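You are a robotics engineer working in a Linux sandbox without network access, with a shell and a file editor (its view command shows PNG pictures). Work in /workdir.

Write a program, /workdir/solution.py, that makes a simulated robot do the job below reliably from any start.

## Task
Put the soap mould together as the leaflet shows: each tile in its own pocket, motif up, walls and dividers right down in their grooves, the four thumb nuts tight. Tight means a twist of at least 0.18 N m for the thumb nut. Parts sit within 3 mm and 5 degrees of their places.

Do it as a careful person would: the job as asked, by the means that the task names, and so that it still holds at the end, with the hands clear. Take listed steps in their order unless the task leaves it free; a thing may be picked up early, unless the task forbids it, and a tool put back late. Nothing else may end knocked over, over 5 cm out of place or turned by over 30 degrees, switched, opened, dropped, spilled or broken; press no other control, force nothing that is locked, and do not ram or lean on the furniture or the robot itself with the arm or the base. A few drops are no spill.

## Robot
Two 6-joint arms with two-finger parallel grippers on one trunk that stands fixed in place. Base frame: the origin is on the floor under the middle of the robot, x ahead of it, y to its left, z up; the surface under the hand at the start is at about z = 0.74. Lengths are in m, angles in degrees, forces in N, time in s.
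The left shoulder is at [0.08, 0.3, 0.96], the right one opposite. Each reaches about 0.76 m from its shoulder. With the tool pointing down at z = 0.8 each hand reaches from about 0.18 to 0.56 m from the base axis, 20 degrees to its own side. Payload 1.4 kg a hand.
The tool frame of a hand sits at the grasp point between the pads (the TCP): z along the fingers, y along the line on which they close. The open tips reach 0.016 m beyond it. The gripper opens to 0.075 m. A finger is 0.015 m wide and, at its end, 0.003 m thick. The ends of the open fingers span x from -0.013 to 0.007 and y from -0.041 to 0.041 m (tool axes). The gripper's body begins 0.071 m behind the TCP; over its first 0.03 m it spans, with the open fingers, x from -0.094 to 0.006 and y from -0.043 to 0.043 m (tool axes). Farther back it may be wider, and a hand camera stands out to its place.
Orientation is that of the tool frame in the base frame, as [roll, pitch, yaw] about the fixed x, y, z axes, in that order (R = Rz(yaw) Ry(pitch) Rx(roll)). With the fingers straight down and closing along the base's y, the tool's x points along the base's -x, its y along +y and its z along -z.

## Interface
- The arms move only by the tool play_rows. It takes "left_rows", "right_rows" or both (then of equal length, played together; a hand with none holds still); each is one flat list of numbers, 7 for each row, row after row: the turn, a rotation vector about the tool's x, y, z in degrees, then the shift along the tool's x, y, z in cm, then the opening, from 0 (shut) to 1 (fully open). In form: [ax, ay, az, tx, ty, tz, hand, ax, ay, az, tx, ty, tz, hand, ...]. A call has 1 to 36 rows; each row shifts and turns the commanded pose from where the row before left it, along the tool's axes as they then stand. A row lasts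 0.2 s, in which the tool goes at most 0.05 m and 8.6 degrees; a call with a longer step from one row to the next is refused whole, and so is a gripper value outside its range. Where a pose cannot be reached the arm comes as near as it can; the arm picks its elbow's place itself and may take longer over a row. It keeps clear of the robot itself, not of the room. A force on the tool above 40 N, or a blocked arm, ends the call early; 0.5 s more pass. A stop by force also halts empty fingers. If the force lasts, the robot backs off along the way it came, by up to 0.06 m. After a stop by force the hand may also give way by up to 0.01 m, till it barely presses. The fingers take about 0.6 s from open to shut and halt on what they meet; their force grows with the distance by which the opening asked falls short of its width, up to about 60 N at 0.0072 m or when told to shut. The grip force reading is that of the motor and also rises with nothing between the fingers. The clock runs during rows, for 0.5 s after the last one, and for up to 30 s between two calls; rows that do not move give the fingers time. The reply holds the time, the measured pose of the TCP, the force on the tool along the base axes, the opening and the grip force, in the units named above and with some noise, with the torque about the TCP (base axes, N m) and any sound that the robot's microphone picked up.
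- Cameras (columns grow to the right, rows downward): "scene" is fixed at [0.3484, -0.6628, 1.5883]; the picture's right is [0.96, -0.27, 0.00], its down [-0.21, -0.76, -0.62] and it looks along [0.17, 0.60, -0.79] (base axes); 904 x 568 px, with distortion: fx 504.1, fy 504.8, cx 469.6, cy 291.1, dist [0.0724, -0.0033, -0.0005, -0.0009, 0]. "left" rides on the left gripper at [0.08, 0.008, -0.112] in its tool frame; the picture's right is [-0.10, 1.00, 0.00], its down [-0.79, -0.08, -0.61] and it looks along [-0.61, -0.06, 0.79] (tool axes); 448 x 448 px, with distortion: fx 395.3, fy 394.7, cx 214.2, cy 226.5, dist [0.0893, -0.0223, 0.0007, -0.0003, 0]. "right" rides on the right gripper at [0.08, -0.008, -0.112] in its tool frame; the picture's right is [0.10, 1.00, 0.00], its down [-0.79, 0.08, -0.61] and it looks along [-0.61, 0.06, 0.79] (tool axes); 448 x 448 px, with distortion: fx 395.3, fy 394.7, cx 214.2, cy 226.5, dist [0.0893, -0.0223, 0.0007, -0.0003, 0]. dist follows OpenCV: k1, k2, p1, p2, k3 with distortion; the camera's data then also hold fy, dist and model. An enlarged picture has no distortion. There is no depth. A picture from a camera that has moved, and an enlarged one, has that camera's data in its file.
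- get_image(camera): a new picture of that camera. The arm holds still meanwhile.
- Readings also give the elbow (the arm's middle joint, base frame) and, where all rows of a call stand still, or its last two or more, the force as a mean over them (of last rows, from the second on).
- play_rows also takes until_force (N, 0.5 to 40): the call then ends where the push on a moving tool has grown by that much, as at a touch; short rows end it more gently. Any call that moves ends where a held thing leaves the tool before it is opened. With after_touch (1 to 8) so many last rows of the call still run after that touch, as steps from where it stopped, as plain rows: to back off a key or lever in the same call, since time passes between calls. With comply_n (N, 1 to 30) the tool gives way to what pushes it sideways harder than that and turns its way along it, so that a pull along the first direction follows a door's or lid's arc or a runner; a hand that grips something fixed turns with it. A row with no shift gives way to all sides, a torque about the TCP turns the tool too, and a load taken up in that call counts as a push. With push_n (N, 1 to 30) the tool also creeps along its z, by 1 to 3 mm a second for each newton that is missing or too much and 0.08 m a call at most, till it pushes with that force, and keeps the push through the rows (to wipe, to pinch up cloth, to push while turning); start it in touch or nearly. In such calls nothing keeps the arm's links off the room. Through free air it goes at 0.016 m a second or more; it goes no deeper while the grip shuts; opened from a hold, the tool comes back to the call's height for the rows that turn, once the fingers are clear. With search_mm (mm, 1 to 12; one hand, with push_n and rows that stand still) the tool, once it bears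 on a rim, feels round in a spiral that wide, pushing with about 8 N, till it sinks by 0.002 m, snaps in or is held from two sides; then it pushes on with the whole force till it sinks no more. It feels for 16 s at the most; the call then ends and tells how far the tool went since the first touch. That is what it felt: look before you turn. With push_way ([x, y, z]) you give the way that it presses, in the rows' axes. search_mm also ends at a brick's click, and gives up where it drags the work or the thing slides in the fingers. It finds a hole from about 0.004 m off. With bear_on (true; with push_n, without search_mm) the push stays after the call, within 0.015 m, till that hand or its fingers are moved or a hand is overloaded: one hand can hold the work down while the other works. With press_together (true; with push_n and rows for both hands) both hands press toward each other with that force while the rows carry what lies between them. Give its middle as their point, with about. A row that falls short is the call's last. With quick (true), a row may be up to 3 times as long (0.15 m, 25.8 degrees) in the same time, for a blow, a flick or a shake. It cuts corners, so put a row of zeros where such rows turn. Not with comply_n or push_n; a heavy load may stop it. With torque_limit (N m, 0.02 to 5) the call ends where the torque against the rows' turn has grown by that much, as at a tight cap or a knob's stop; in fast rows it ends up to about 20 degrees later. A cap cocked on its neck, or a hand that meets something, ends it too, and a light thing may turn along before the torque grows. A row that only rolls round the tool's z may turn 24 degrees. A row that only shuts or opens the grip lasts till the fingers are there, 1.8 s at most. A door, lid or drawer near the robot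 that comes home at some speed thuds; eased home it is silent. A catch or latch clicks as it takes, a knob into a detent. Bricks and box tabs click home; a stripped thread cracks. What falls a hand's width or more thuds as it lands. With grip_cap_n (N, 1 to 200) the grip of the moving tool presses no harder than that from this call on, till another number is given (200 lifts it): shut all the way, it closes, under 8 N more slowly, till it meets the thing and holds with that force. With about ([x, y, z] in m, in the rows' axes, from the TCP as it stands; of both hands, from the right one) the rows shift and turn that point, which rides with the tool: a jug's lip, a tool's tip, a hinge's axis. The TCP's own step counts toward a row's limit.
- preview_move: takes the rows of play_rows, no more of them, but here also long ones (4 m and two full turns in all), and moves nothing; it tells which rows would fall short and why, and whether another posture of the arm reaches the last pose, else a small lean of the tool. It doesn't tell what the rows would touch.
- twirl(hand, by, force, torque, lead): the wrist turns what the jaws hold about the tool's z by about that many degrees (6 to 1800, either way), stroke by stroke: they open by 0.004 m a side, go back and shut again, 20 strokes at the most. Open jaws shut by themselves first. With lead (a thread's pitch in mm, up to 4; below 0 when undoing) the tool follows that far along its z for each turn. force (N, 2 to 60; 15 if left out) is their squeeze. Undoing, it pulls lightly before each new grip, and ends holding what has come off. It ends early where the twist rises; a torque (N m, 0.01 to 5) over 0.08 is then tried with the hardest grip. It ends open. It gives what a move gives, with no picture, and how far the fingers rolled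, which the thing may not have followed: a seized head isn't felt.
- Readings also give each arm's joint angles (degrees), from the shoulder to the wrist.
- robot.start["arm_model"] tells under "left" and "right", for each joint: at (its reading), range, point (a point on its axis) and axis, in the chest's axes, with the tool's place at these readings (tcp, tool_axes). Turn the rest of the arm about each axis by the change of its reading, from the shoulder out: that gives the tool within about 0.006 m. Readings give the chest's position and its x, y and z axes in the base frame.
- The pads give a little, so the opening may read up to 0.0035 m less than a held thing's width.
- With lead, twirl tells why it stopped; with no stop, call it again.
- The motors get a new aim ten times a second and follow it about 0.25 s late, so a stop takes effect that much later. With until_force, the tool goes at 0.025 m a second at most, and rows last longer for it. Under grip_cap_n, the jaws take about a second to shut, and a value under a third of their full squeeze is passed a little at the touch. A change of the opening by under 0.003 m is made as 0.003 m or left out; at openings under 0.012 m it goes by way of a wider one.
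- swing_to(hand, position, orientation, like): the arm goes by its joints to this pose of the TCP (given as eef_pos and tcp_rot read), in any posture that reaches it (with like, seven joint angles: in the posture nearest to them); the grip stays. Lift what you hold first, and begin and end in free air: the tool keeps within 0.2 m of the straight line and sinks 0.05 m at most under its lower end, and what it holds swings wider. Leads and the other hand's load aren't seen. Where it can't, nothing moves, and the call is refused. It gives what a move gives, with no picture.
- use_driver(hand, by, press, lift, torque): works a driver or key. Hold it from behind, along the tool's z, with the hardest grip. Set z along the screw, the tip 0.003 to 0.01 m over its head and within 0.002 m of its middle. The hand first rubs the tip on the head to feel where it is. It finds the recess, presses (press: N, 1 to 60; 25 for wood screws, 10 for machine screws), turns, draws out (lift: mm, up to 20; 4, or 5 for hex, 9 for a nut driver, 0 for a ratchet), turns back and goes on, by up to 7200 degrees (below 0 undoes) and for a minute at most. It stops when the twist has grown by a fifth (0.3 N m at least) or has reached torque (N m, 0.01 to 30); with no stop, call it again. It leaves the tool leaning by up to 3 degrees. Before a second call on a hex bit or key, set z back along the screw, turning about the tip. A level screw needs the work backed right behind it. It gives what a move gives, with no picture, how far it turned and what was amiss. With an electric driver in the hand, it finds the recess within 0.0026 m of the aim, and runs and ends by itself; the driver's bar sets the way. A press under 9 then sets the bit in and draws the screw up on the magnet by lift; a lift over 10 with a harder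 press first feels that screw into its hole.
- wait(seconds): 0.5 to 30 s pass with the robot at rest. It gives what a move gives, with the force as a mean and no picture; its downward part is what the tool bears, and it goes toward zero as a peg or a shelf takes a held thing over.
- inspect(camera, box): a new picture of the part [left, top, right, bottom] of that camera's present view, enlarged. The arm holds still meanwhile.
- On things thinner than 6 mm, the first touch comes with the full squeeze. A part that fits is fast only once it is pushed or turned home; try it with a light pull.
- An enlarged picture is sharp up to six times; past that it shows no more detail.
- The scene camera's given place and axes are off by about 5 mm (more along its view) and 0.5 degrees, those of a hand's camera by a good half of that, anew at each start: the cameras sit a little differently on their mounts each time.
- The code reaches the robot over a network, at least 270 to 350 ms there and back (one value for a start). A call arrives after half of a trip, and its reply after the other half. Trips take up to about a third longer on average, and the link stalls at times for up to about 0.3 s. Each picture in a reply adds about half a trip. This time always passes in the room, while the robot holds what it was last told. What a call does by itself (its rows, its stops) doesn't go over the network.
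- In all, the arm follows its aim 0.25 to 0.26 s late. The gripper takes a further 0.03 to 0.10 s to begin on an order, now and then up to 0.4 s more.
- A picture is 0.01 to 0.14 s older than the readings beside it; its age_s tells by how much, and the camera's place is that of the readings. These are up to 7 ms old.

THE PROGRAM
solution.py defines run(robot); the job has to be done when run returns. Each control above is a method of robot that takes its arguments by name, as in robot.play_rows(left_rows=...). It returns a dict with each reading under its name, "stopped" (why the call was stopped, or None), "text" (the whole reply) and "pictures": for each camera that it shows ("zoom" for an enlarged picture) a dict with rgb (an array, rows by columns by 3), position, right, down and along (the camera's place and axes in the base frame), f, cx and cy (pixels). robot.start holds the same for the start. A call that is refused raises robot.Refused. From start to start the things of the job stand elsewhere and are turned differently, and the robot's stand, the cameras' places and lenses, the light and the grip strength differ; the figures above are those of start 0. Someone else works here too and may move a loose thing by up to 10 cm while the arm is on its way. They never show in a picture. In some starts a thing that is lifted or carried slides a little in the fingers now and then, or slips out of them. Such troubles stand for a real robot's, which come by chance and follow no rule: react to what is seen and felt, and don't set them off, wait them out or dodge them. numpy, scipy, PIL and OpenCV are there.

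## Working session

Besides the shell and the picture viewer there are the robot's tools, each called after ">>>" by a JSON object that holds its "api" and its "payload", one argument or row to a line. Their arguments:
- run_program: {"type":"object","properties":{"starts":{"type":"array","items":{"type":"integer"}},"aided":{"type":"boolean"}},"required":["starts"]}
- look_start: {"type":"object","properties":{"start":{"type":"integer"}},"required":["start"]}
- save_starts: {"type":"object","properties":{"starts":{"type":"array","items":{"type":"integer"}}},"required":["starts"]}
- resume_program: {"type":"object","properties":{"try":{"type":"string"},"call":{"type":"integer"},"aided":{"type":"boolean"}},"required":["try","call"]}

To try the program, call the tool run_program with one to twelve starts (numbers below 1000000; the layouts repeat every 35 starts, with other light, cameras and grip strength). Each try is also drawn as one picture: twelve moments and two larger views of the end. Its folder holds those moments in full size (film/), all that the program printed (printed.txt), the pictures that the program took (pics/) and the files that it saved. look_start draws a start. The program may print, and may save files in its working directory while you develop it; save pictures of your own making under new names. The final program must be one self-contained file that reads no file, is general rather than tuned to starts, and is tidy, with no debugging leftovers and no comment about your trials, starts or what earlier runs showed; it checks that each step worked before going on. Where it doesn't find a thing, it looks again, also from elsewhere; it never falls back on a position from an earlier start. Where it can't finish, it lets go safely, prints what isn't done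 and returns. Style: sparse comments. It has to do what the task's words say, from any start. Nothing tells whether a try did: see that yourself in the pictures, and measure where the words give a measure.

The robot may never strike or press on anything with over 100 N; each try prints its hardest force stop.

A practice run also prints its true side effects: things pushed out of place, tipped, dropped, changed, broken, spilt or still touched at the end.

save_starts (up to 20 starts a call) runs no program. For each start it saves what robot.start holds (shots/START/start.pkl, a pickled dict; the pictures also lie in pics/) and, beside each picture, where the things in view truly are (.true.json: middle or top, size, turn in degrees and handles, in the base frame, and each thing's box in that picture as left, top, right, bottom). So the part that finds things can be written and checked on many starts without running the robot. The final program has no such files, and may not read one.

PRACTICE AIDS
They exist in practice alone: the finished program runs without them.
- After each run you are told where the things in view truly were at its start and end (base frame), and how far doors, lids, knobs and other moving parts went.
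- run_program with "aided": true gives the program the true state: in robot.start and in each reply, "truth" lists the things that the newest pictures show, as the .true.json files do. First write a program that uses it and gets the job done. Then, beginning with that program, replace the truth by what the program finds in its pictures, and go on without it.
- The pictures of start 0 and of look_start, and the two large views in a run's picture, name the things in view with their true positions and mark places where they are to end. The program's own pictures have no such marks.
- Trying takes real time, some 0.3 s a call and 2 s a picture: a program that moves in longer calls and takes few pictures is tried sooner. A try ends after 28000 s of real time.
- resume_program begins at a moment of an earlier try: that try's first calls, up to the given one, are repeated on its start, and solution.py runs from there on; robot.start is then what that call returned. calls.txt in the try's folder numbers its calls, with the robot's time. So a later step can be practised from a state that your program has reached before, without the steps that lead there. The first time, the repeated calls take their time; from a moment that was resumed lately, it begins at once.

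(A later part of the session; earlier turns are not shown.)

```bash
cd /workdir && wc -l src/*.py dev/*.py
```

```text
   125 src/00_geometry.py
   185 src/10_shapes.py
   256 src/20_vision.py
   235 src/30_arm.py
   261 src/40_plan.py
   210 src/50_find.py
   226 src/60_job.py
     5 dev/build.py
    21 dev/c1.py
    56 dev/c10.py
    19 dev/c11.py
    12 dev/c12.py
    16 dev/c13.py
    19 dev/c14.py
    26 dev/c15.py
    14 dev/c16.py
    37 dev/c2.py
    25 dev/c3.py
    26 dev/c4.py
    24 dev/c5.py
    12 dev/c6.py
    29 dev/c7.py
     7 dev/c8.py
    12 dev/c9.py
    24 dev/core.py
    14 dev/d1.py
    82 dev/debug.py
    31 dev/e1.py
    32 dev/e2.py
    44 dev/e3.py
    13 dev/e4.py
    35 dev/e5.py
    22 dev/e6.py
    32 dev/f1.py
    60 dev/f2.py
    22 dev/g1.py
    50 dev/g2.py
    57 dev/g3.py
    85 dev/geofit.py
    24 dev/h1.py
    10 dev/h2.py
    21 dev/h3.py
    11 dev/h4.py
    11 dev/h5.py
    15 dev/h6.py
     9 dev/h7.py
    26 dev/k0.py
    11 dev/k1.py
    14 dev/k2.py
    29 dev/layouts.py
    89 dev/lib0.py
    26 dev/p1.py
    12 dev/p2.py
    17 dev/p3.py
    19 dev/s0.py
    13 dev/sheet.py
     9 dev/show.py
    10 dev/sv.py
    30 dev/t1.py
    28 dev/t2.py
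    19 dev/t3.py
    22 dev/t4.py
  2936 total
```

```bash
cd /workdir && cat src/00_geometry.py src/10_shapes.py
```

```text
"""Assembles the soap mould with two soft arms, guided by edge models fitted to the cameras' pictures."""
import functools
import itertools
import math

import cv2
import numpy as np

MM = 0.001
DEG = np.pi / 180
TABLE = 0.74
UP = np.array([0.0, 0.0, 1.0])
RNG = np.random.default_rng(0)


# ---------------------------------------------------------------- poses

def turn(vector):
    return cv2.Rodrigues(np.asarray(vector, float))[0]


def rotvec(R):
    w = np.array([R[2, 1] - R[1, 2], R[0, 2] - R[2, 0], R[1, 0] - R[0, 1]]) / 2
    sine, cosine = np.linalg.norm(w), (np.trace(R) - 1) / 2
    if sine > 1e-6:
        return w / sine * np.arctan2(sine, cosine)
    return w if cosine > 0 else cv2.Rodrigues(np.ascontiguousarray(R))[0].ravel()


def pose(R=None, p=(0, 0, 0)):
    T = np.eye(4)
    if R is not None:
        T[:3, :3] = R
    T[:3, 3] = p
    return T


def shift(x=0.0, y=0.0, z=0.0):
    return pose(None, (x, y, z))


def flat(x, y, z, yaw):
    return pose(turn((0, 0, yaw)), (x, y, z))


inverse = np.linalg.inv


def apply(T, points):
    return np.asarray(points, float) @ T[:3, :3].T + T[:3, 3]


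def from_twist(x):
    return pose(turn(x[3:]), x[:3])


def to_twist(T):
    return np.r_[T[:3, 3], rotvec(T[:3, :3])]


def about(point, vector):
    R = turn(vector)
    return pose(R, point - R @ point)


def yaw_of(T):
    return np.arctan2(T[1, 0], T[0, 0])


def wrap(angle, period=2 * np.pi):
    return (angle + period / 2) % period - period / 2


def unit(v):
    return v / (np.linalg.norm(v, axis=-1, keepdims=True) + 1e-12)


def between(A, B, share):
    return pose(A[:3, :3] @ turn(share * rotvec(A[:3, :3].T @ B[:3, :3])), A[:3, 3] + share * (B[:3, 3] - A[:3, 3]))


def line(A, B, step, angle=6 * DEG):
    """Evenly spaced poses after A, up to B."""
    count = int(max(np.array(gap(A, B)) / (step, angle))) + 1
    return [between(A, B, (i + 1) / count) for i in range(count)]


def downward(yaw, tilt=0.0, p=(0, 0, 0)):
    """A tool that points down, its camera looking towards yaw; tilt swings the fingers that way."""
    return pose(turn((0, 0, yaw)) @ turn((0, -tilt, 0)) @ np.diag([-1.0, 1.0, -1.0]), p)


def gap(A, B):
    D = inverse(A) @ B
    return np.linalg.norm(D[:3, 3]), np.linalg.norm(rotvec(D[:3, :3]))


def spread(xyz, degrees):
    """Standard deviations of a pose, from millimetres and degrees."""
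    return np.r_[np.ones(3) * xyz * MM, np.ones(3) * degrees * DEG]


def on_table(xy, degrees):
    return spread(np.r_[np.ones(2) * xy, 0], (0, 0, degrees))


class Node:
    """A frame whose pose is given relative to a parent frame."""

    def __init__(self, T, parent=None):
        self.T, self.parent = T, parent

    @property
    def world(self):
        return self.T if self.parent is None else self.parent.world @ self.T

    def chain(self):
        return [self] + (self.parent.chain() if self.parent else [])

    def attach(self, parent):
        W = self.world
        self.parent = parent
        self.T = W if parent is None else inverse(parent.world) @ W


# ---------------------------------------------------------------- the parts' shapes (given in mm)

class Shape:
    """Boxes for hiding and collisions, and points along the edges for finding the part in pictures."""

    def __init__(self, size, boxes):
        self.size = np.array(size) * MM
        self.boxes = np.array(boxes, float).reshape(-1, 3, 2) * MM
        self.hull = np.c_[self.boxes[:, :, 0].min(0), self.boxes[:, :, 1].max(0)][None]
        self.points = np.zeros((0, 18))
        self.rods = []

    def add(self, p, tangent, n1, n2, w1, w2, weight, margin, step=0.5):
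        rank = (np.arange(len(p)) - len(p) // 2) * 0.618034 % 1
        columns = (p * MM, tangent, n1, n2, w1 * MM, w2 * MM, weight, np.c_[margin] * MM, rank[:, None], step * MM)
        rows = np.hstack([np.broadcast_to(c, (len(p), np.shape(c)[-1] if np.ndim(c) else 1)) for c in columns])
        self.points = np.vstack([self.points, rows])

    def edge(self, a, b, n1, n2, w1, w2, weight=1.0):
        a, b = np.array(a, float), np.array(b, float)
        length = np.linalg.norm(b - a)
        step = 0.5 if length < 60 else 1.0
        s = np.arange(step / 2, length, step)
        self.add(a + s[:, None] * unit(b - a), unit(b - a), n1, n2, w1, w2, weight, np.minimum(s, length - s), step)

    def prism(self, outline, low, high, axes=np.eye(3), hollow=False, lower=0.6):
        """The outline runs anticlockwise round a solid; a hollow is cut down from a face at height high."""
        outline = np.array(outline, float)[::-1 if hollow else 1]
        sides = np.roll(outline, -1, 0) - outline
        lengths = np.linalg.norm(sides, axis=1)
        normals = unit(np.c_[sides[:, 1], -sides[:, 0], 0 * lengths]) @ axes
        width, up = np.ptp(outline, axis=0).min(), axes[2]
        for i, a in enumerate(outline):
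            b = a + sides[i]
            at = lambda c, h: np.r_[c, h] @ axes
            self.edge(at(a, high), at(b, high), up, normals[i], width, high - low)
            self.edge(at(a, low), at(b, low), up if hollow else -up, normals[i], width, high - low, lower)
            if np.cross(normals[i - 1], normals[i]) @ np.cross(axes[0], axes[1]) > 0:
                self.edge(at(a, low), at(a, high), normals[i - 1], normals[i], lengths[i - 1], lengths[i], 0.8)
        return self

    def ring(self, x, y, z, radius, side=0, weight=1.0, face=UP):
        a = np.arange(0, 2 * np.pi, 0.4 / radius)
        out = np.c_[np.cos(a), np.sin(a), 0 * a]
        self.add((x, y, z) + radius * out, np.cross(UP, out), face, out * side if side else face, 99, 99, weight, 99 + a, 0.4)
        return self

    def rod(self, x, y, radius, low, high):
        self.rods.append(np.array([x, y, radius, low, high]) * MM)
        return self

    def samples(self, eye):
        rows = [self.points]
        for x, y, radius, low, high in self.rods:
            z = np.arange(low, high, 0.5 * MM)
            away = np.array([x, y, 0]) - eye * (1, 1, 0)
            for side in unit(np.cross(UP, away)) * [[1], [-1]]:
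                row = np.tile(np.r_[(x, y, 0) + radius * side, UP, side, side, 1, 1, 0.7, 1, 0, 0.5 * MM], (len(z), 1))
                row[:, 2], row[:, 16] = z, np.arange(len(z)) * 0.618034 % 1
                rows.append(row)
        return np.vstack(rows)


def rectangle(width, depth, x=0.0, y=0.0):
    return [(x + i * width / 2, y + j * depth / 2) for i, j in ((-1, -1), (1, -1), (1, 1), (-1, 1))]


def notched(length, low, high, notches):
    """A rectangle's outline with notches (middle, width, depth) in its upper side, and the rectangles that fill it."""
    outline, fill, right = [(-length / 2, low), (length / 2, low), (length / 2, high)], [], length / 2
    for middle, width, depth in sorted(notches, reverse=True):
        a, b = middle + width / 2, middle - width / 2
        outline += [(a, high), (a, high - depth), (b, high - depth), (b, high)]
        fill += [(a, right, low, high), (b, a, low, high - depth)]
        right = b
    return outline + [(-length / 2, high)], fill + [(-length / 2, right, low, high)]


def block(x, y, z):
    return Shape((x, y, z), [(-x / 2, x / 2, -y / 2, y / 2, 0, z)]).prism(rectangle(x, y), 0, z)


def wall(length, thickness, grooves):
    outline, fill = notched(length, -thickness / 2, thickness / 2, grooves)
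    return Shape((length, thickness, 50), [f + (0, 50) for f in fill]).prism(outline, 0, 50)


def divider(length, slots, from_above):
    outline, fill = notched(length, 0 if from_above else -50, 50 if from_above else 0, [(s, 6.4, 25) for s in slots])
    boxes = [(a, b, -2.5, 2.5) + ((c, d) if from_above else (-d, -c)) for a, b, c, d in fill]
    axes = np.array([[1, 0, 0], [0, 0, 1 if from_above else -1], [0, 1, 0]], float)
    return Shape((length, 5, 50), boxes).prism(outline, -2.5, 2.5, axes, lower=1.0)


FEET, PLATE, POCKET_DEPTH, STUD_TOP = 3.6, 20, 5.4, 91
RACK_SLOTS = (-0.04, 0, 0.04)
STUDS = [(x, y) for y in (83.5, -83.5) for x in (-104, 104)]
POCKETS = {'pink': (-57, 38.5), 'yellow': (0, 38.5), 'teal': (57, 38.5),
           'purple': (-57, -38.5), 'orange': (0, -38.5), 'blue': (57, -38.5)}


def base_shape():
    floor = PLATE - POCKET_DEPTH
    boxes = [(-130, 130, -100, 100, 0, floor)]
    boxes += [(a, b, -100, 100, floor, PLATE) for a, b in ((-130, -82.8), (-31.2, -25.8), (25.8, 31.2), (82.8, 130))]
    boxes += [(-130, 130, a, b, floor, PLATE) for a, b in ((-100, -74.3), (-2.7, 2.7), (74.3, 100))]
    boxes += [(x - 2.5, x + 2.5, y - 2.5, y + 2.5, PLATE, STUD_TOP - 1) for x, y in STUDS]
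    shape = Shape((260, 200, PLATE), boxes).prism(rectangle(260, 200), FEET, PLATE, lower=0.6)
    for x, y in POCKETS.values():
        shape.prism(rectangle(51.6, 71.6, x, y), floor, PLATE, hollow=True, lower=0.3)
    for x, y in STUDS:
        shape.rod(x, y, 2.9, PLATE + 2, STUD_TOP - 1.5).ring(x, y, STUD_TOP, 2.0, weight=0.4)
    for a, b in (((-45, -100), (-45, -93.8)), ((-45, -93.8), (45, -93.8)), ((45, -93.8), (45, -100))):
        shape.edge((*a, PLATE), (*b, PLATE), UP, UP, 99, 99)
    return shape


def rack_shape():
    outline, fill = notched(110, 0, 20, [(y / MM, 6.4, 14) for y in RACK_SLOTS])
    axes = np.array([[0, 1, 0], [0, 0, 1], [1, 0, 0]], float)
    return Shape((120, 110, 20), [(-60, 60) + f for f in fill]).prism(outline, -60, 60, axes, lower=1.0)


def nut_shape():
    discs = [(-r * c, r * c, -r * s, r * s, low, high) for r, low, high in ((12.1, 5.5, 15), (7, 0, 5.5))
             for c, s in ((0.97, 0.24), (0.83, 0.56), (0.56, 0.83), (0.24, 0.97))]
    shape = Shape((24, 24, 15), discs).ring(0, 0, 15, 11.8, side=1).ring(0, 0, 15, 3.25, weight=1.5)
    shape.ring(0, 0, 5.5, 12.1, side=1, weight=0.6, face=-UP).ring(0, 0, 0, 7, side=1, weight=0.5, face=-UP)
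    return shape.rod(0, 0, 12.2, 6, 14).rod(0, 0, 7.1, 0.5, 5)


def open_fingers_shape():
    """The outline of the open fingers as a hand's camera sees it, in the tool's frame."""
    outline = np.array([(6.4, 14.6, -29.6), (6.4, 11.4, -21.6), (6.4, 7.8, -13.6), (6.4, 6.2, -5.6), (6.4, 4.8, 2.4),
                        (6.4, 3.4, 10.4), (6.4, 2.7, 14.4), (6.4, 0, 14.4), (0.4, 0, 14.7), (-4.6, 0, 14.5),
                        (-8.6, 0, 10.2), (-13.6, 0, 4.9), (-21.6, 0, -5.6), (-31.6, 0, -21.8)]) + (0, 37.5, 0)
    shape, facing = Shape((0, 0, 0), [0] * 6), np.array([0.6, 0, -0.8])
    for points in (outline, outline * (1, -1, 1)):
            shape.edge(a, b, facing, facing, 99, 99)
    shape.points[:, 15] = 1
    return shape


SHAPES = {
    'fingers': open_fingers_shape(),
    'base': base_shape(),
    'tile': block(70, 50, 14),
    'long wall': wall(244, 18, [(-89, 13.2, 5), (-28.5, 6.2, 4), (28.5, 6.2, 4), (89, 13.2, 5)])
    .ring(-104, 0, 50, 3.5).ring(104, 0, 50, 3.5),
    'end wall': wall(157, 12, [(0, 6.2, 4)]),
    'long divider': divider(172, (-28.5, 28.5), True),
    'cross divider': divider(155, (0,), False),
    'bar': block(196, 34, 10).ring(-83.5, 0, 10, 4.1).ring(83.5, 0, 10, 4.1),
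    'nut': nut_shape(),
    'rack': rack_shape(),
    'deck': Shape((0, 0, 0), [(-200, 176, -465, 465, 50, 126), (-20, 120, 235, 365, 126, 330), (-20, 120, -365, -235, 126, 330)]),
    'upper arm': Shape((0, 0, 0), [(-30, 70, -55, 55, -50, 310)]),
    'forearm': Shape((0, 0, 0), [(-85, 75, -60, 60, 215, 340), (-85, 10, -50, 50, 340, 550)]),
    'wrist': Shape((0, 0, 0), [(-85, 5, -50, 50, 470, 625), (-145, -85, -36, 36, 545, 620)]),
    'hand': Shape((0, 0, 0), [(-86, -2, -42, 42, -210, -100), (-97, 8, -55, 55, -100, -55), (0, 100, -22, 22, -142, -106)]),
    'finger': Shape((0, 0, 0), [(-13, 8, 0, 5, 7, 17), (-23, 8, 0, 7, -3, 7), (-35, 8, 0, 9, -13, -3), (-46, 8, 0, 13, -23, -13),
                                (-67, 8, 0, 20, -37, -23), (-97, 8, 0, 28, -55, -37)]),
}


class Thing(Node):
    def __init__(self, kind, T, name=None, parent=None):
        super().__init__(T, parent)
        self.kind, self.name, self.shape = kind, name or kind, SHAPES[kind]


DECK = Thing('deck', shift(z=TABLE))


def blocked(eye, points, boxes):
    """Which of the sight lines from the eye to the points pass through a box."""
    way = points - eye
    way = np.where(abs(way) < 1e-9, 1e-9, way)
    t = (boxes[None] - eye[None, None, :, None]) / way[:, None, :, None]
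    enter = np.minimum(t[..., 0], t[..., 1]).max(2)
    leave = np.maximum(t[..., 0], t[..., 1]).min(2)
    return ((enter < leave) & (enter < 1) & (leave > 0)).any(1)
```

```bash
cd /workdir && cat src/20_vision.py
```

```text
# ---------------------------------------------------------------- fitting shapes to pictures

# Sections of a finger: height, back and front along the tool's x, and thickness, in mm.
FINGER = np.array([(15.5, -5, 6.5, 2.4), (8, -12, 6.5, 3.8), (0, -20, 6.5, 5.3), (-13, -33, 6.5, 8), (-22, -44, 6.5, 12),
                   (-37, -66, 6.5, 19), (-47, -96, 6.5, 26), (-60, -96, 6.5, 28)]) * MM
DIRECTIONS = 12


def corners(box):
    return np.array(list(itertools.product(*box)))


class View:
    """A picture, the frame of the camera that took it, and what hides the scene in it."""

    def __init__(self, picture, camera, screens=(), doubt=spread(1.3, 0.22)):
        self.rgb, self.camera, self.screens = picture['rgb'], camera, [DECK, *screens]
        self.f = np.array([picture['f'], picture.get('fy', picture['f'])])
        self.centre = np.array([picture['cx'], picture['cy']])
        self.dist = picture.get('dist')
        self.size = np.array(self.rgb.shape[1::-1])
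        self.free = np.ones(self.rgb.shape[:2], np.uint8)
        tone = cv2.GaussianBlur(100 * np.log(self.rgb + np.float32(60)), (0, 0), 0.8)
        self.slopes = [cv2.Sobel(tone, cv2.CV_32F, *d, scale=16).astype(np.int16) for d in ((1, 0), (0, 1))]
        self.lines, self.doubt = None, doubt

    def frozen(self):
        self.camera = Node(self.camera.world)
        return self

    def pixels(self, X):
        x = X[..., :2] / np.maximum(X[..., 2:], 1e-3)
        if self.dist is not None:
            k1, k2, p1, p2 = self.dist[:4]
            r = np.minimum((x * x).sum(-1, keepdims=True), 2.0)
            x = x * (1 + k1 * r + k2 * r * r + 2 * x @ np.array([[p2], [p1]])) + r * (p2, p1)
        return x * self.f + self.centre

    def project(self, points):
        return self.pixels(apply(inverse(self.camera.world), points))

    def on_plane(self, uv, height):
        x = (uv - self.centre) / self.f
        for _ in range(4):
            x = x + (uv - self.pixels(np.c_[x, np.ones(len(x))])) / self.f
        C = self.camera.world
        rays = np.c_[x, np.ones(len(x))] @ C[:3, :3].T
        return C[:2, 3] + rays[:, :2] * (height - C[2, 3]) / np.minimum(rays[:, 2:], -1e-3)

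    def sharpness(self, point):
        """Pixels for each metre at a point, or none if it is hidden."""
        eye = self.camera.world[:3, 3]
        return self.f[0] / np.linalg.norm(eye - point) * in_sight(eye, point[None], self.screens)[0]

    def inside(self, uv, border=3):
        within = ((uv > border) & (uv < self.size - 1 - border)).all(-1)
        i = np.clip(np.round(uv), 0, self.size - 1).astype(int)
        return within & (self.free[i[..., 1], i[..., 0]] > 0)

    def mask_gripper(self, opening, margin=1.2 * MM):
        hulls = [corners([(-0.096, -0.001), (-0.06, 0.06), (-0.085, -0.059)])]
        for side in (1, -1):
            rings = [[(x, side * (opening / 2 + y), z) for x in (back, front) for y in (0, thick)]
                     for z, back, front, thick in FINGER]
            hulls += [np.array(a + b) for a, b in zip(rings, rings[1:])]
        for hull in hulls:
            uv = self.pixels(apply(inverse(self.camera.T), hull))
            cv2.fillConvexPoly(self.free, cv2.convexHull(np.clip(uv, -9999, 9999).astype(np.int32)), 0)
        size = 2 * int(margin / 0.14 * self.f[0]) + 3
        self.free = cv2.erode(self.free, np.ones((size, size), np.uint8))
        return self

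    @functools.lru_cache(maxsize=14)
    def edge_maps(self, blur):
        """How much of an edge there is near each pixel (in hundredths), for each direction, less the local average."""
        gx, gy = (g / np.float32(128) for g in self.slopes)
        xx, yy, xy = (np.einsum('ijk,ijk->ij', a, b) for a, b in ((gx, gx), (gy, gy), (gx, gy)))
        strength = np.sqrt(xx + yy)
        bins = (np.arctan2(2 * xy, xx - yy) * (DIRECTIONS / 2 / np.pi)) % DIRECTIONS
        ridge = np.maximum(strength - cv2.blur(strength, (7, 7)), 0)
        ridge *= self.free / (ridge + 1.5) * (100 * math.hypot(blur, 0.8))
        maps = np.zeros((DIRECTIONS, *(self.size[::-1] + 2)), np.int16)
        for k in range(DIRECTIONS):
            layer = ridge * np.clip(abs(abs(bins - k) - DIRECTIONS / 2) - (DIRECTIONS / 2 - 1.4), 0, 1)
            maps[k, 1:-1, 1:-1] = cv2.GaussianBlur(layer, (0, 0), blur) - cv2.blur(layer, (25, 25))
        return np.clip(maps, -127, 127).astype(np.int8)


class Edges:
    """The points on some things' edges that a view should show."""

    def __init__(self, view, things, others, spacing):
        self.view = view
        eye, to_camera = view.camera.world[:3, 3], inverse(view.camera.world)
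        solids = [(inverse(t.world), t.shape) for t in {*things, *others, *view.screens}]
        rows, owner = [np.zeros((0, 7))], []
        for k, thing in enumerate(things):
            W = thing.world
            local_eye = apply(inverse(W), eye)
            S = thing.shape.samples(local_eye)
            X = apply(to_camera @ W, S[:, :3])
            sight = unit(local_eye - S[:, :3])
            scale = view.f[0] / np.maximum(X[:, 2], 1e-3)
            across = np.cross(S[:, 3:6], sight)
            along = np.linalg.norm(across, axis=1) * scale
            facing = np.c_[(S[:, 6:9] * sight).sum(1), (S[:, 9:12] * sight).sum(1)]
            keep = (X[:, 2] > 0.03) & (S[:, 16] < S[:, 17] * along / spacing) & (S[:, 15] * along > 1.2)
            keep &= (facing.max(1) > -0.1) & view.inside(view.pixels(X))
            S, facing, scale = S[keep], facing[keep], scale[keep]
            narrow = ((facing > 0) & (facing * S[:, 12:14] * scale[:, None] < 3) & (S[:, 12:14] < 0.09)).any(1)
            probe = apply(W, S[:, :3] + 0.25 * MM * (S[:, 6:9] + S[:, 9:12]))
            seen = probe[:, 2] > TABLE - 0.02
            for to_local, solid in solids:
                local, origin = apply(to_local, probe), apply(to_local, eye)
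                near = np.flatnonzero(seen & blocked(origin, local, solid.hull))
                seen[near[blocked(origin, local[near], solid.boxes)]] = False
            weight = S[:, 14] * np.where(narrow, 0.25, 1)
            rows.append(np.c_[S[:, :6], weight][seen])
            owner += [k] * int(seen.sum())
        rows = np.vstack(rows)
        self.things, self.owner = things, np.array(owner, int)
        self.local, self.tangent, self.weight = rows[:, :3], rows[:, 3:6], rows[:, 6]

    def locate(self, priors):
        """Their pixels, their normals in the picture, and how the pixels move with the free frames."""
        view, C = self.view, self.view.camera.world
        W = np.array([t.world for t in self.things])[self.owner]
        X = np.einsum('nij,nj->ni', W[:, :3, :3], self.local) + W[:, :3, 3]
        Xc = apply(inverse(C), X)
        self.uv = view.pixels(Xc)
        lens = np.zeros((len(X), 2, 3))
        lens[:, 0, 0] = lens[:, 1, 1] = 1
        lens[:, :, 2] = -Xc[:, :2] / Xc[:, 2:]
        lens = (lens * (view.f[0] / Xc[:, 2, None, None])) @ C[:3, :3].T
        t = unit(np.einsum('nij,njk,nk->ni', lens, W[:, :3, :3], self.tangent))
        self.normal = np.c_[-t[:, 1], t[:, 0]]
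        blocks = []
        for node, root in priors.items():
            sign = np.array([node in t.chain() for t in self.things])[self.owner] - 1.0 * (node in view.camera.chain())
            N = node.world
            motion = np.concatenate([lens, np.cross((X - N[:3, 3])[:, None], lens)], 2)
            blocks.append(sign[:, None, None] * (motion @ (np.kron(np.eye(2), N[:3, :3]) @ root)))
        self.jacobian = np.concatenate(blocks, 2) if blocks else np.zeros((len(X), 2, 0))
        return self

    def score(self, steps, blur):
        maps = self.view.edge_maps(blur)
        pick = slice(None, None, 1 + len(self.uv) * len(steps) // 1000000)
        layer = np.round(np.arctan2(self.normal[pick, 1], self.normal[pick, 0]) / np.pi * DIRECTIONS).astype(int)
        J, steps = self.jacobian[pick].astype(np.float32), steps.astype(np.float32)
        u, v = (np.clip(self.uv[pick, i, None].astype(np.float32) + 1.5 + J[:, i] @ steps.T, 0, self.view.size[i] + 1)
                .astype(np.int32) for i in (0, 1))
        return (self.weight[pick] * pick.step / 100).astype(np.float32) @ maps[layer[:, None] % DIRECTIONS, v, u]

    def measure(self, reach):
        """The offset of the picture's edge from each point along its normal, and how clear that edge is."""
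        s = np.arange(-reach - 1, reach + 1.1, 0.5)
        grid = (self.uv[:, None] + self.normal[:, None] * s[:, None]).astype(np.float32)
        gx, gy = (cv2.remap(g, grid[..., 0], grid[..., 1], cv2.INTER_CUBIC) / 128 for g in self.view.slopes)
        nx, ny = self.normal.T[:, :, None, None]
        across, along = (np.linalg.norm(g, axis=2) for g in (gx * nx + gy * ny, gy * nx - gx * ny))
        a, b, c = across[:, :-2], across[:, 1:-1], across[:, 2:]
        clear = np.clip(b - 1.5 * along[:, 1:-1] - 0.5 * across.min(1, keepdims=True), 0, None)
        clear = clear / (clear + 2.5) * ((b >= a) & (b > c))
        i = np.arange(len(b)), (clear * np.exp(-0.5 * (s[1:-1] / reach) ** 2 * 2)).argmax(1)
        self.offset = s[1:-1][i[1]] + 0.25 * np.clip((a[i] - c[i]) / np.minimum(a[i] - 2 * b[i] + c[i], -1e-6), -2, 2)
        self.clear = clear[i] * self.view.inside(self.uv + self.normal * self.offset[:, None], 2)
        return self


class Fit:
    """Moves the frames in priors (frame: spread, or a root of its covariance) so that the things match the views."""

    def __init__(self, views, things, priors, others=(), spacing=5.0):
        self.views, self.things, self.others, self.spacing = views, list(things), list(others), spacing
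        self.priors = {n: np.diag(p)[:, p > 0] if p.ndim == 1 else p for n, p in priors.items()}
        ends = np.cumsum([0] + [p.shape[1] for p in self.priors.values()])
        self.slices = {n: slice(a, b) for n, a, b in zip(self.priors, ends, ends[1:])}
        self.start = {n: n.T.copy() for n in self.priors}
        self.x = np.zeros(ends[-1])
        self.covariance = np.eye(len(self.x))
        self.edges = []

    def put(self, x):
        self.x = x
        for node, root in self.priors.items():
            node.T = self.start[node] @ from_twist(root @ x[self.slices[node]])

    def undo(self):
        self.put(0 * self.x)

    def collect(self, things=None, views=None):
        edges = [Edges(view, things or self.things, self.things + self.others, self.spacing) for view in views or self.views]
        self.edges = [e for e in edges if len(e.owner)]

    def search(self, nodes=None, things=None, count=4000):
        """Tries poses from all over the prior, and closes in on the best of them."""
        nodes = nodes or list(self.priors)
        self.collect(things, [view for view in self.views if {*nodes} & {*view.camera.chain()}] if len(nodes) == 1 else None)
        if not self.edges:
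            return self
        free = np.zeros(len(self.x), bool)
        for node in nodes:
            free[self.slices[node]] = True
        J = np.vstack([e.locate(self.priors).jacobian.reshape(-1, len(free)) for e in self.edges])[:, free]
        power, axes = np.linalg.eigh(2 * J.T @ J / len(J))
        reach = np.sqrt(np.maximum(power, 1e-9))
        tries = RNG.normal(size=(count, free.sum())) * 1.2 @ axes.T - self.x[free]
        tries[0] = 0
        for blur, keep in ((4.0, 60), (4.0, 40), (2.0, 25), (2.0, 15), (1.0, 8), (1.0, 1))[2 * (reach.max() < 5):]:
            steps = np.zeros((len(tries), len(free)))
            steps[:, free] = tries
            value = sum(e.score(steps, blur) for e in self.edges) - 0.5 * ((self.x + steps) ** 2).sum(1)
            best, open_ = [], np.ones(len(tries), bool)
            while open_.any() and len(best) < keep:
                best.append(tries[np.where(open_, value, -np.inf).argmax()])
                open_ &= np.linalg.norm((tries - best[-1]) @ axes * reach, axis=1) > 0.5 * blur
            jitter = RNG.normal(size=(len(best), 1500 // len(best), free.sum())) * np.minimum(0.45 * blur / reach, 0.6)
            jitter[:, 0] = 0
            tries = (np.array(best)[:, None] + jitter @ axes.T).reshape(-1, free.sum())
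        x = self.x.copy()
        x[free] += best[0]
        self.put(x)
        return self

    def refine(self, reaches=(3.0, 2.0, 1.5)):
        self.collect()
        for reach in reaches if self.edges else ():
            J = np.vstack([np.einsum('ni,nik->nk', e.locate(self.priors).normal, e.jacobian) for e in self.edges])
            offset = np.concatenate([e.measure(reach).offset for e in self.edges])
            trust = np.concatenate([e.weight * e.clear for e in self.edges]) / 0.6 ** 2
            step = np.zeros(len(self.x))
            for _ in range(4):
                w = trust / (1 + ((offset - J @ step) / (0.35 * reach)) ** 2) ** 2
                H = J.T @ (J * w[:, None]) + np.eye(len(step))
                step = np.linalg.solve(H, J.T @ (w * offset) - self.x)
            self.covariance = np.linalg.inv(H)
            self.put(self.x + step)
        for e in self.edges:
            e.locate({}).measure(1.5)
        return self

    def support(self, thing=None):
        """The share of the expected edge points that the pictures bear out, and their number."""
        found = total = 0.0
        for e in self.edges:
            w = e.weight * np.array([thing in (None, t) for t in e.things])[e.owner]
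            found += w @ (np.minimum(e.clear / 0.4, 1) * np.exp(-0.5 * (e.offset / 0.8) ** 2))
            total += w.sum()
        return found / max(total, 1e-9), total

    def error(self, node):
        root, s = self.priors[node], self.slices[node]
        return root @ self.covariance[s, s] @ root.T
```

```bash
cd /workdir && cat src/30_arm.py
```

```text
# ---------------------------------------------------------------- the arms

LIMITS = np.array([(-148, 173), (-88, 118), (2, 175), (-88, 88), (2, 178), (-118, 118)]) * DEG
STRAIGHTEST, ELBOW_PLAY = 26 * DEG, 8.5 * DEG
WIDEST = 0.075


class Trouble(Exception):
    """A step did not work."""


def camera_pose(picture):
    return pose(np.c_[picture['right'], picture['down'], picture['along']], picture['position'])


class Arm:
    """The readings' kinematics, and a calibrated copy of them that tells where the tool truly is."""

    def __init__(self, name):
        self.name, self.side = name, 1 if name == 'left' else -1
        s = self.side
        self.foot = np.array([0.06, 0.3 * s, 0.96])
        self.pivots = self.foot + [(0, 0, 0), (0.02, 0, 0), (0.02, 0, 0.264), (-0.04, 0, 0.509), (-0.04, 0, 0.583),
                                   (-0.04, 0, 0.583), (0.004, -0.1663 * s, 0.583)]
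        self.axes = np.array([(0, 0, -s), (0, 1, 0), (0, 1, 0), (0, 1, 0), (-s, 0, 0), (0, 1, 0)], float)
        self.home = pose(np.array([(1, 0, 0), (0, 0, -s), (0, s, 0)]), self.pivots[6])
        self.screws = np.zeros((6, 4, 4))
        for screw, axis, pivot in zip(self.screws, self.axes, self.pivots):
            screw[:3, :3], screw[:3, 3] = np.cross(np.eye(3), axis), np.cross(pivot, axis)
        along = unit(np.array([-0.6092, -0.0596 * s, 0.7908]))
        right = unit(np.cross(along, UP))
        self.tool = Node(np.eye(4))
        self.camera = Node(pose(np.c_[right, np.cross(along, right), along], (0.08, 0.0078 * s, -0.112)), self.tool)
        self.sightings, self.flaws, self.doubt = [], np.zeros(48), np.eye(48)
        self.links = self.flawed_links(self.flaws)
        self.fix = np.eye(4)
        self.q = self.read = self.aim = self.opening = self.held = None
        self.asked = WIDEST

    def flawed_links(self, flaws):
        """Each link is a little out of shape, and each joint reads off."""
        twists = flaws[:42].reshape(7, 6) * np.vstack([spread(10, 0.4), [spread(0.8, 0.15)] * 5, spread(1.5, 0.3)])
        twists[:6, 3:] += self.axes * (flaws[42:] * (0.7, 0.7, 1, 3, 2, 2) * DEG)[:, None]
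        twists[:2, 4] += np.array([-0.7, 0.8]) * DEG
        return [shift(*p) @ from_twist(x) @ shift(*-p) for p, x in zip(self.pivots, twists)]

    def forward(self, q, links=None):
        q = np.asarray(q)[..., None, None]
        T = np.eye(4)
        for i, screw in enumerate(self.screws):
            if links:
                T = T @ links[i]
            T = T @ (np.eye(4) + np.sin(q[..., i, :, :]) * screw + (1 - np.cos(q[..., i, :, :])) * screw @ screw)
        return (T @ links[6] if links else T) @ self.home

    def body(self):
        T, parts = np.eye(4), [Thing('hand', self.tool.T)]
        for kind, screw, angle in zip((None, 'upper arm', 'forearm', 'wrist'), self.screws, self.true_posture(self.q, self.links)):
            T = T @ (np.eye(4) + np.sin(angle) * screw + (1 - np.cos(angle)) * screw @ screw)
            parts += [Thing(kind, T @ shift(*self.foot))] if kind else []
        return parts + [Thing('finger', self.tool.T @ np.diag([1, side, 1, 1]) @ shift(y=self.opening / 2)) for side in (1, -1)]

    def backward(self, T):
        x, z = T[..., :3, 0], T[..., :3, 2]
        wrist = T[..., :3, 3] - 0.1663 * z - 0.044 * x - self.foot
        out = unit(wrist * (1, 1, 0))
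        dot = lambda a, b: (a * b).sum(-1)
        pitch = np.arctan2(dot(z, out), z[..., 2]) % (2 * np.pi)
        level = out * np.cos(pitch)[..., None] - UP * np.sin(pitch)[..., None]
        r, h = dot(wrist, out) - 0.02 - 0.074 * np.sin(pitch), wrist[..., 2] - 0.074 * np.cos(pitch)
        upper, fore = 0.264, np.hypot(0.06, 0.245)
        bend = np.arccos(np.clip((r * r + h * h - upper ** 2 - fore ** 2) / (2 * upper * fore), -1, 1))
        q2 = np.arctan2(r, h) - np.arctan2(fore * np.sin(bend), upper + fore * np.cos(bend))
        q3 = bend + np.arctan2(0.06, 0.245)
        return np.stack([-self.side * np.arctan2(out[..., 1], out[..., 0]), q2, q3, pitch - q2 - q3,
                         np.arccos(np.clip(-self.side * dot(z, np.cross(UP, out)), -1, 1)),
                         -self.side * np.arctan2(dot(np.cross(level, x), z), dot(level, x))], -1)

    def true_posture(self, q, links):
        """The wrist sags, and the elbow is never farther from its reading than its play."""
        sagged, pitch = np.array(q), np.sum(q[..., 1:4], -1)
        sagged[..., 3] += 0.8 * DEG * np.sin(pitch)
        sagged[..., 4] -= 0.5 * DEG * np.cos(pitch) * np.cos(q[..., 4])
        true = self.backward(self.forward(sagged, links))
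        excess = np.clip(true[..., 2], q[..., 2] - ELBOW_PLAY, q[..., 2] + ELBOW_PLAY) - true[..., 2]
        return true + excess[..., None] * (0, -0.49, 1, -0.51, 0, 0)

    def truly(self, q):
        return self.fix @ self.forward(self.true_posture(q, self.links))

    def solve(self, T):
        """The joint readings at which the tool truly has this pose (or these poses)."""
        q = true = self.backward(inverse(self.fix) @ np.asarray(T))
        for _ in range(5):
            q = q + wrap(true - self.true_posture(q, self.links))
        q[..., 2] = np.where(true[..., 2] < STRAIGHTEST - ELBOW_PLAY, 0, q[..., 2])
        return q

    def ease(self, q):
        """How far the posture is from the nearest joint limit and from the stretched arm."""
        return np.minimum(np.minimum(q - LIMITS[:, 0], LIMITS[:, 1] - q).min(-1) - 2 * DEG, q[..., 2] - STRAIGHTEST)

    def take(self, read):
        self.read = read
        self.tool.T = self.truly(self.q) @ inverse(self.forward(self.q)) @ read

    def keep_fix(self):
        """Keeps what a fit has made of the tool's pose as a correction for the moves nearby."""
        fitted = self.tool.T
        self.fix = np.eye(4)
        self.take(self.read)
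        self.fix, self.tool.T = fitted @ inverse(self.tool.T), fitted

    def linearise(self, q):
        """The camera's pose, and how it changes with the flaws."""
        C = self.forward(self.true_posture(q, self.links)) @ self.camera.T
        back = inverse(C)
        D = np.array([back @ self.forward(self.true_posture(q, self.flawed_links(self.flaws + step))) @ self.camera.T
                      for step in 1e-3 * np.eye(48)])
        return C, np.moveaxis(np.concatenate([D[..., :3, 3], D[..., (2, 0, 1), (1, 2, 0)]], -1), 0, -1) / 1e-3

    def camera_doubt(self, q):
        J = self.linearise(q)[1]
        return J @ self.doubt @ np.swapaxes(J, -1, -2) + np.diag(spread(0.8, 0.15) ** 2)

    def learn(self, camera, covariance):
        """Takes the camera's fitted pose as a sighting, and fits the flaws to all sightings."""
        seen = camera @ inverse(self.read @ self.camera.T) @ self.forward(self.q) @ self.camera.T
        self.sightings.append((self.q, seen, inverse(np.linalg.cholesky(covariance + np.diag(spread(0.6, 0.12) ** 2)))))
        qs, seen, whiten = map(np.array, zip(*self.sightings))
        for _ in range(2):
            C, J = self.linearise(qs)
            r = np.einsum('nij,nj->ni', whiten, [to_twist(D) for D in inverse(C) @ seen])
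            w = 1 / np.sqrt(1 + (r * r).mean(1) / 9) if _ else np.ones(len(r))
            J, r = (w[:, None, None] * whiten @ J).reshape(-1, 48), (w[:, None] * r).ravel()
            self.doubt = inverse(J.T @ J + np.eye(48))
            self.flaws = self.flaws + self.doubt @ (J.T @ r - self.flaws)
            self.links = self.flawed_links(self.flaws)
        self.take(self.read)


class Rig:
    """Talks to the robot."""

    def __init__(self, robot):
        self.robot = robot
        self.left, self.right = self.arms = Arm('left'), Arm('right')
        self.scene = Node(camera_pose(robot.start['pictures']['scene']))
        self.update(robot.start)

    def other(self, arm):
        return self.arms[arm is self.left]

    def update(self, reply):
        self.reply = reply
        for arm in self.arms:
            roll, pitch, yaw = np.array(reply[arm.name + '_tcp_rot']) * DEG
            arm.q = np.delete(reply[arm.name + '_joint angles'], 2) * DEG
            arm.take(pose(turn((0, 0, yaw)) @ turn((0, pitch, 0)) @ turn((roll, 0, 0)), reply[arm.name + '_eef_pos']))
            arm.opening = reply[arm.name + '_opening']
            arm.aim = arm.read
        return reply

    def play(self, paths, **options):
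        """Plays paths of poses, given as the readings would have them, and tells why they were stopped, if so."""
        paths = {arm: line(arm.aim, path[0], 0.04, 8 * DEG) + list(path[1:]) for arm, path in paths.items()}
        count = max(map(len, paths.values()))
        for first in range(0, count, 36):
            rows, aims = {}, {}
            for arm, path in paths.items():
                poses = [arm.aim] + [path[min(i, len(path) - 1)] for i in range(first, min(first + 36, count))]
                steps = np.array([to_twist(inverse(a) @ b) for a, b in zip(poses, poses[1:])])
                table = np.c_[steps[:, 3:] / DEG, steps[:, :3] * 100, np.full(len(steps), arm.asked / WIDEST)]
                rows[arm.name + '_rows'], aims[arm] = np.round(table, 5).ravel().tolist(), poses[-1]
            stopped = self.update(self.robot.play_rows(**rows, **options))['stopped']
            if stopped:
                return stopped
            if first + 36 < count:
                for arm, aim in aims.items():
                    arm.aim = aim

    def rows_through(self, arm, postures, step=0.04):
        """Poses for a way through these postures, straight in the joints' space."""
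        path, last = [], arm.q
        for q in postures:
            fine = arm.forward(np.linspace(last, q, 9))
            lengths = [max(np.array(gap(a, b)) / (step, 7.5 * DEG)) for a, b in zip(fine, fine[1:])]
            path += list(arm.forward(np.linspace(last, q, int(8 * max(lengths)) + 2)[1:]))
            last = q
        return path

    def rows_along(self, arm, poses, step):
        """Poses for a way that is truly straight between these poses."""
        path = [arm.tool.T]
        for T in poses:
            path += line(path[-1], T, step)
        return self.reachable(arm, path[1:])

    def reachable(self, arm, poses):
        """True poses as the readings would have them."""
        postures = arm.solve(poses)
        if arm.ease(postures).min() < -6 * DEG:
            raise Trouble(f'the {arm.name} arm cannot reach there')
        return list(arm.forward(postures))

    def follow(self, paths, **options):
        stopped = self.play(paths, **options)
        if stopped:
            raise Trouble(stopped)

    def move(self, arm, *poses, step=0.02, **options):
        self.follow({arm: self.rows_along(arm, poses, step)}, **options)

    def settle(self, arm, T, within=0.7 * MM, lever=0.05, tries=3):
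        """Corrects the tool's pose till it is that near, for points as far from it as the lever."""
        for _ in range(tries):
            offset, angle = gap(arm.tool.T, T)
            if np.hypot(offset, angle * lever) < within:
                break
            self.move(arm, T)

    def grip(self, widths, **options):
        for arm, width in widths.items():
            arm.asked = float(np.clip(width, 0, WIDEST))
        self.play({arm: [arm.read] * (3 if arm.asked == 0 else 1) for arm in widths}, **options)

    def picture(self, camera, box=None):
        if box is None:
            return self.robot.get_image(camera=camera)['pictures'][camera]
        return self.robot.inspect(camera=camera, box=[int(round(b)) for b in box])['pictures']['zoom']

    def look(self, arm, box=None):
        return View(self.picture(arm.name, box), arm.camera, self.other(arm).body()).mask_gripper(arm.opening)
```

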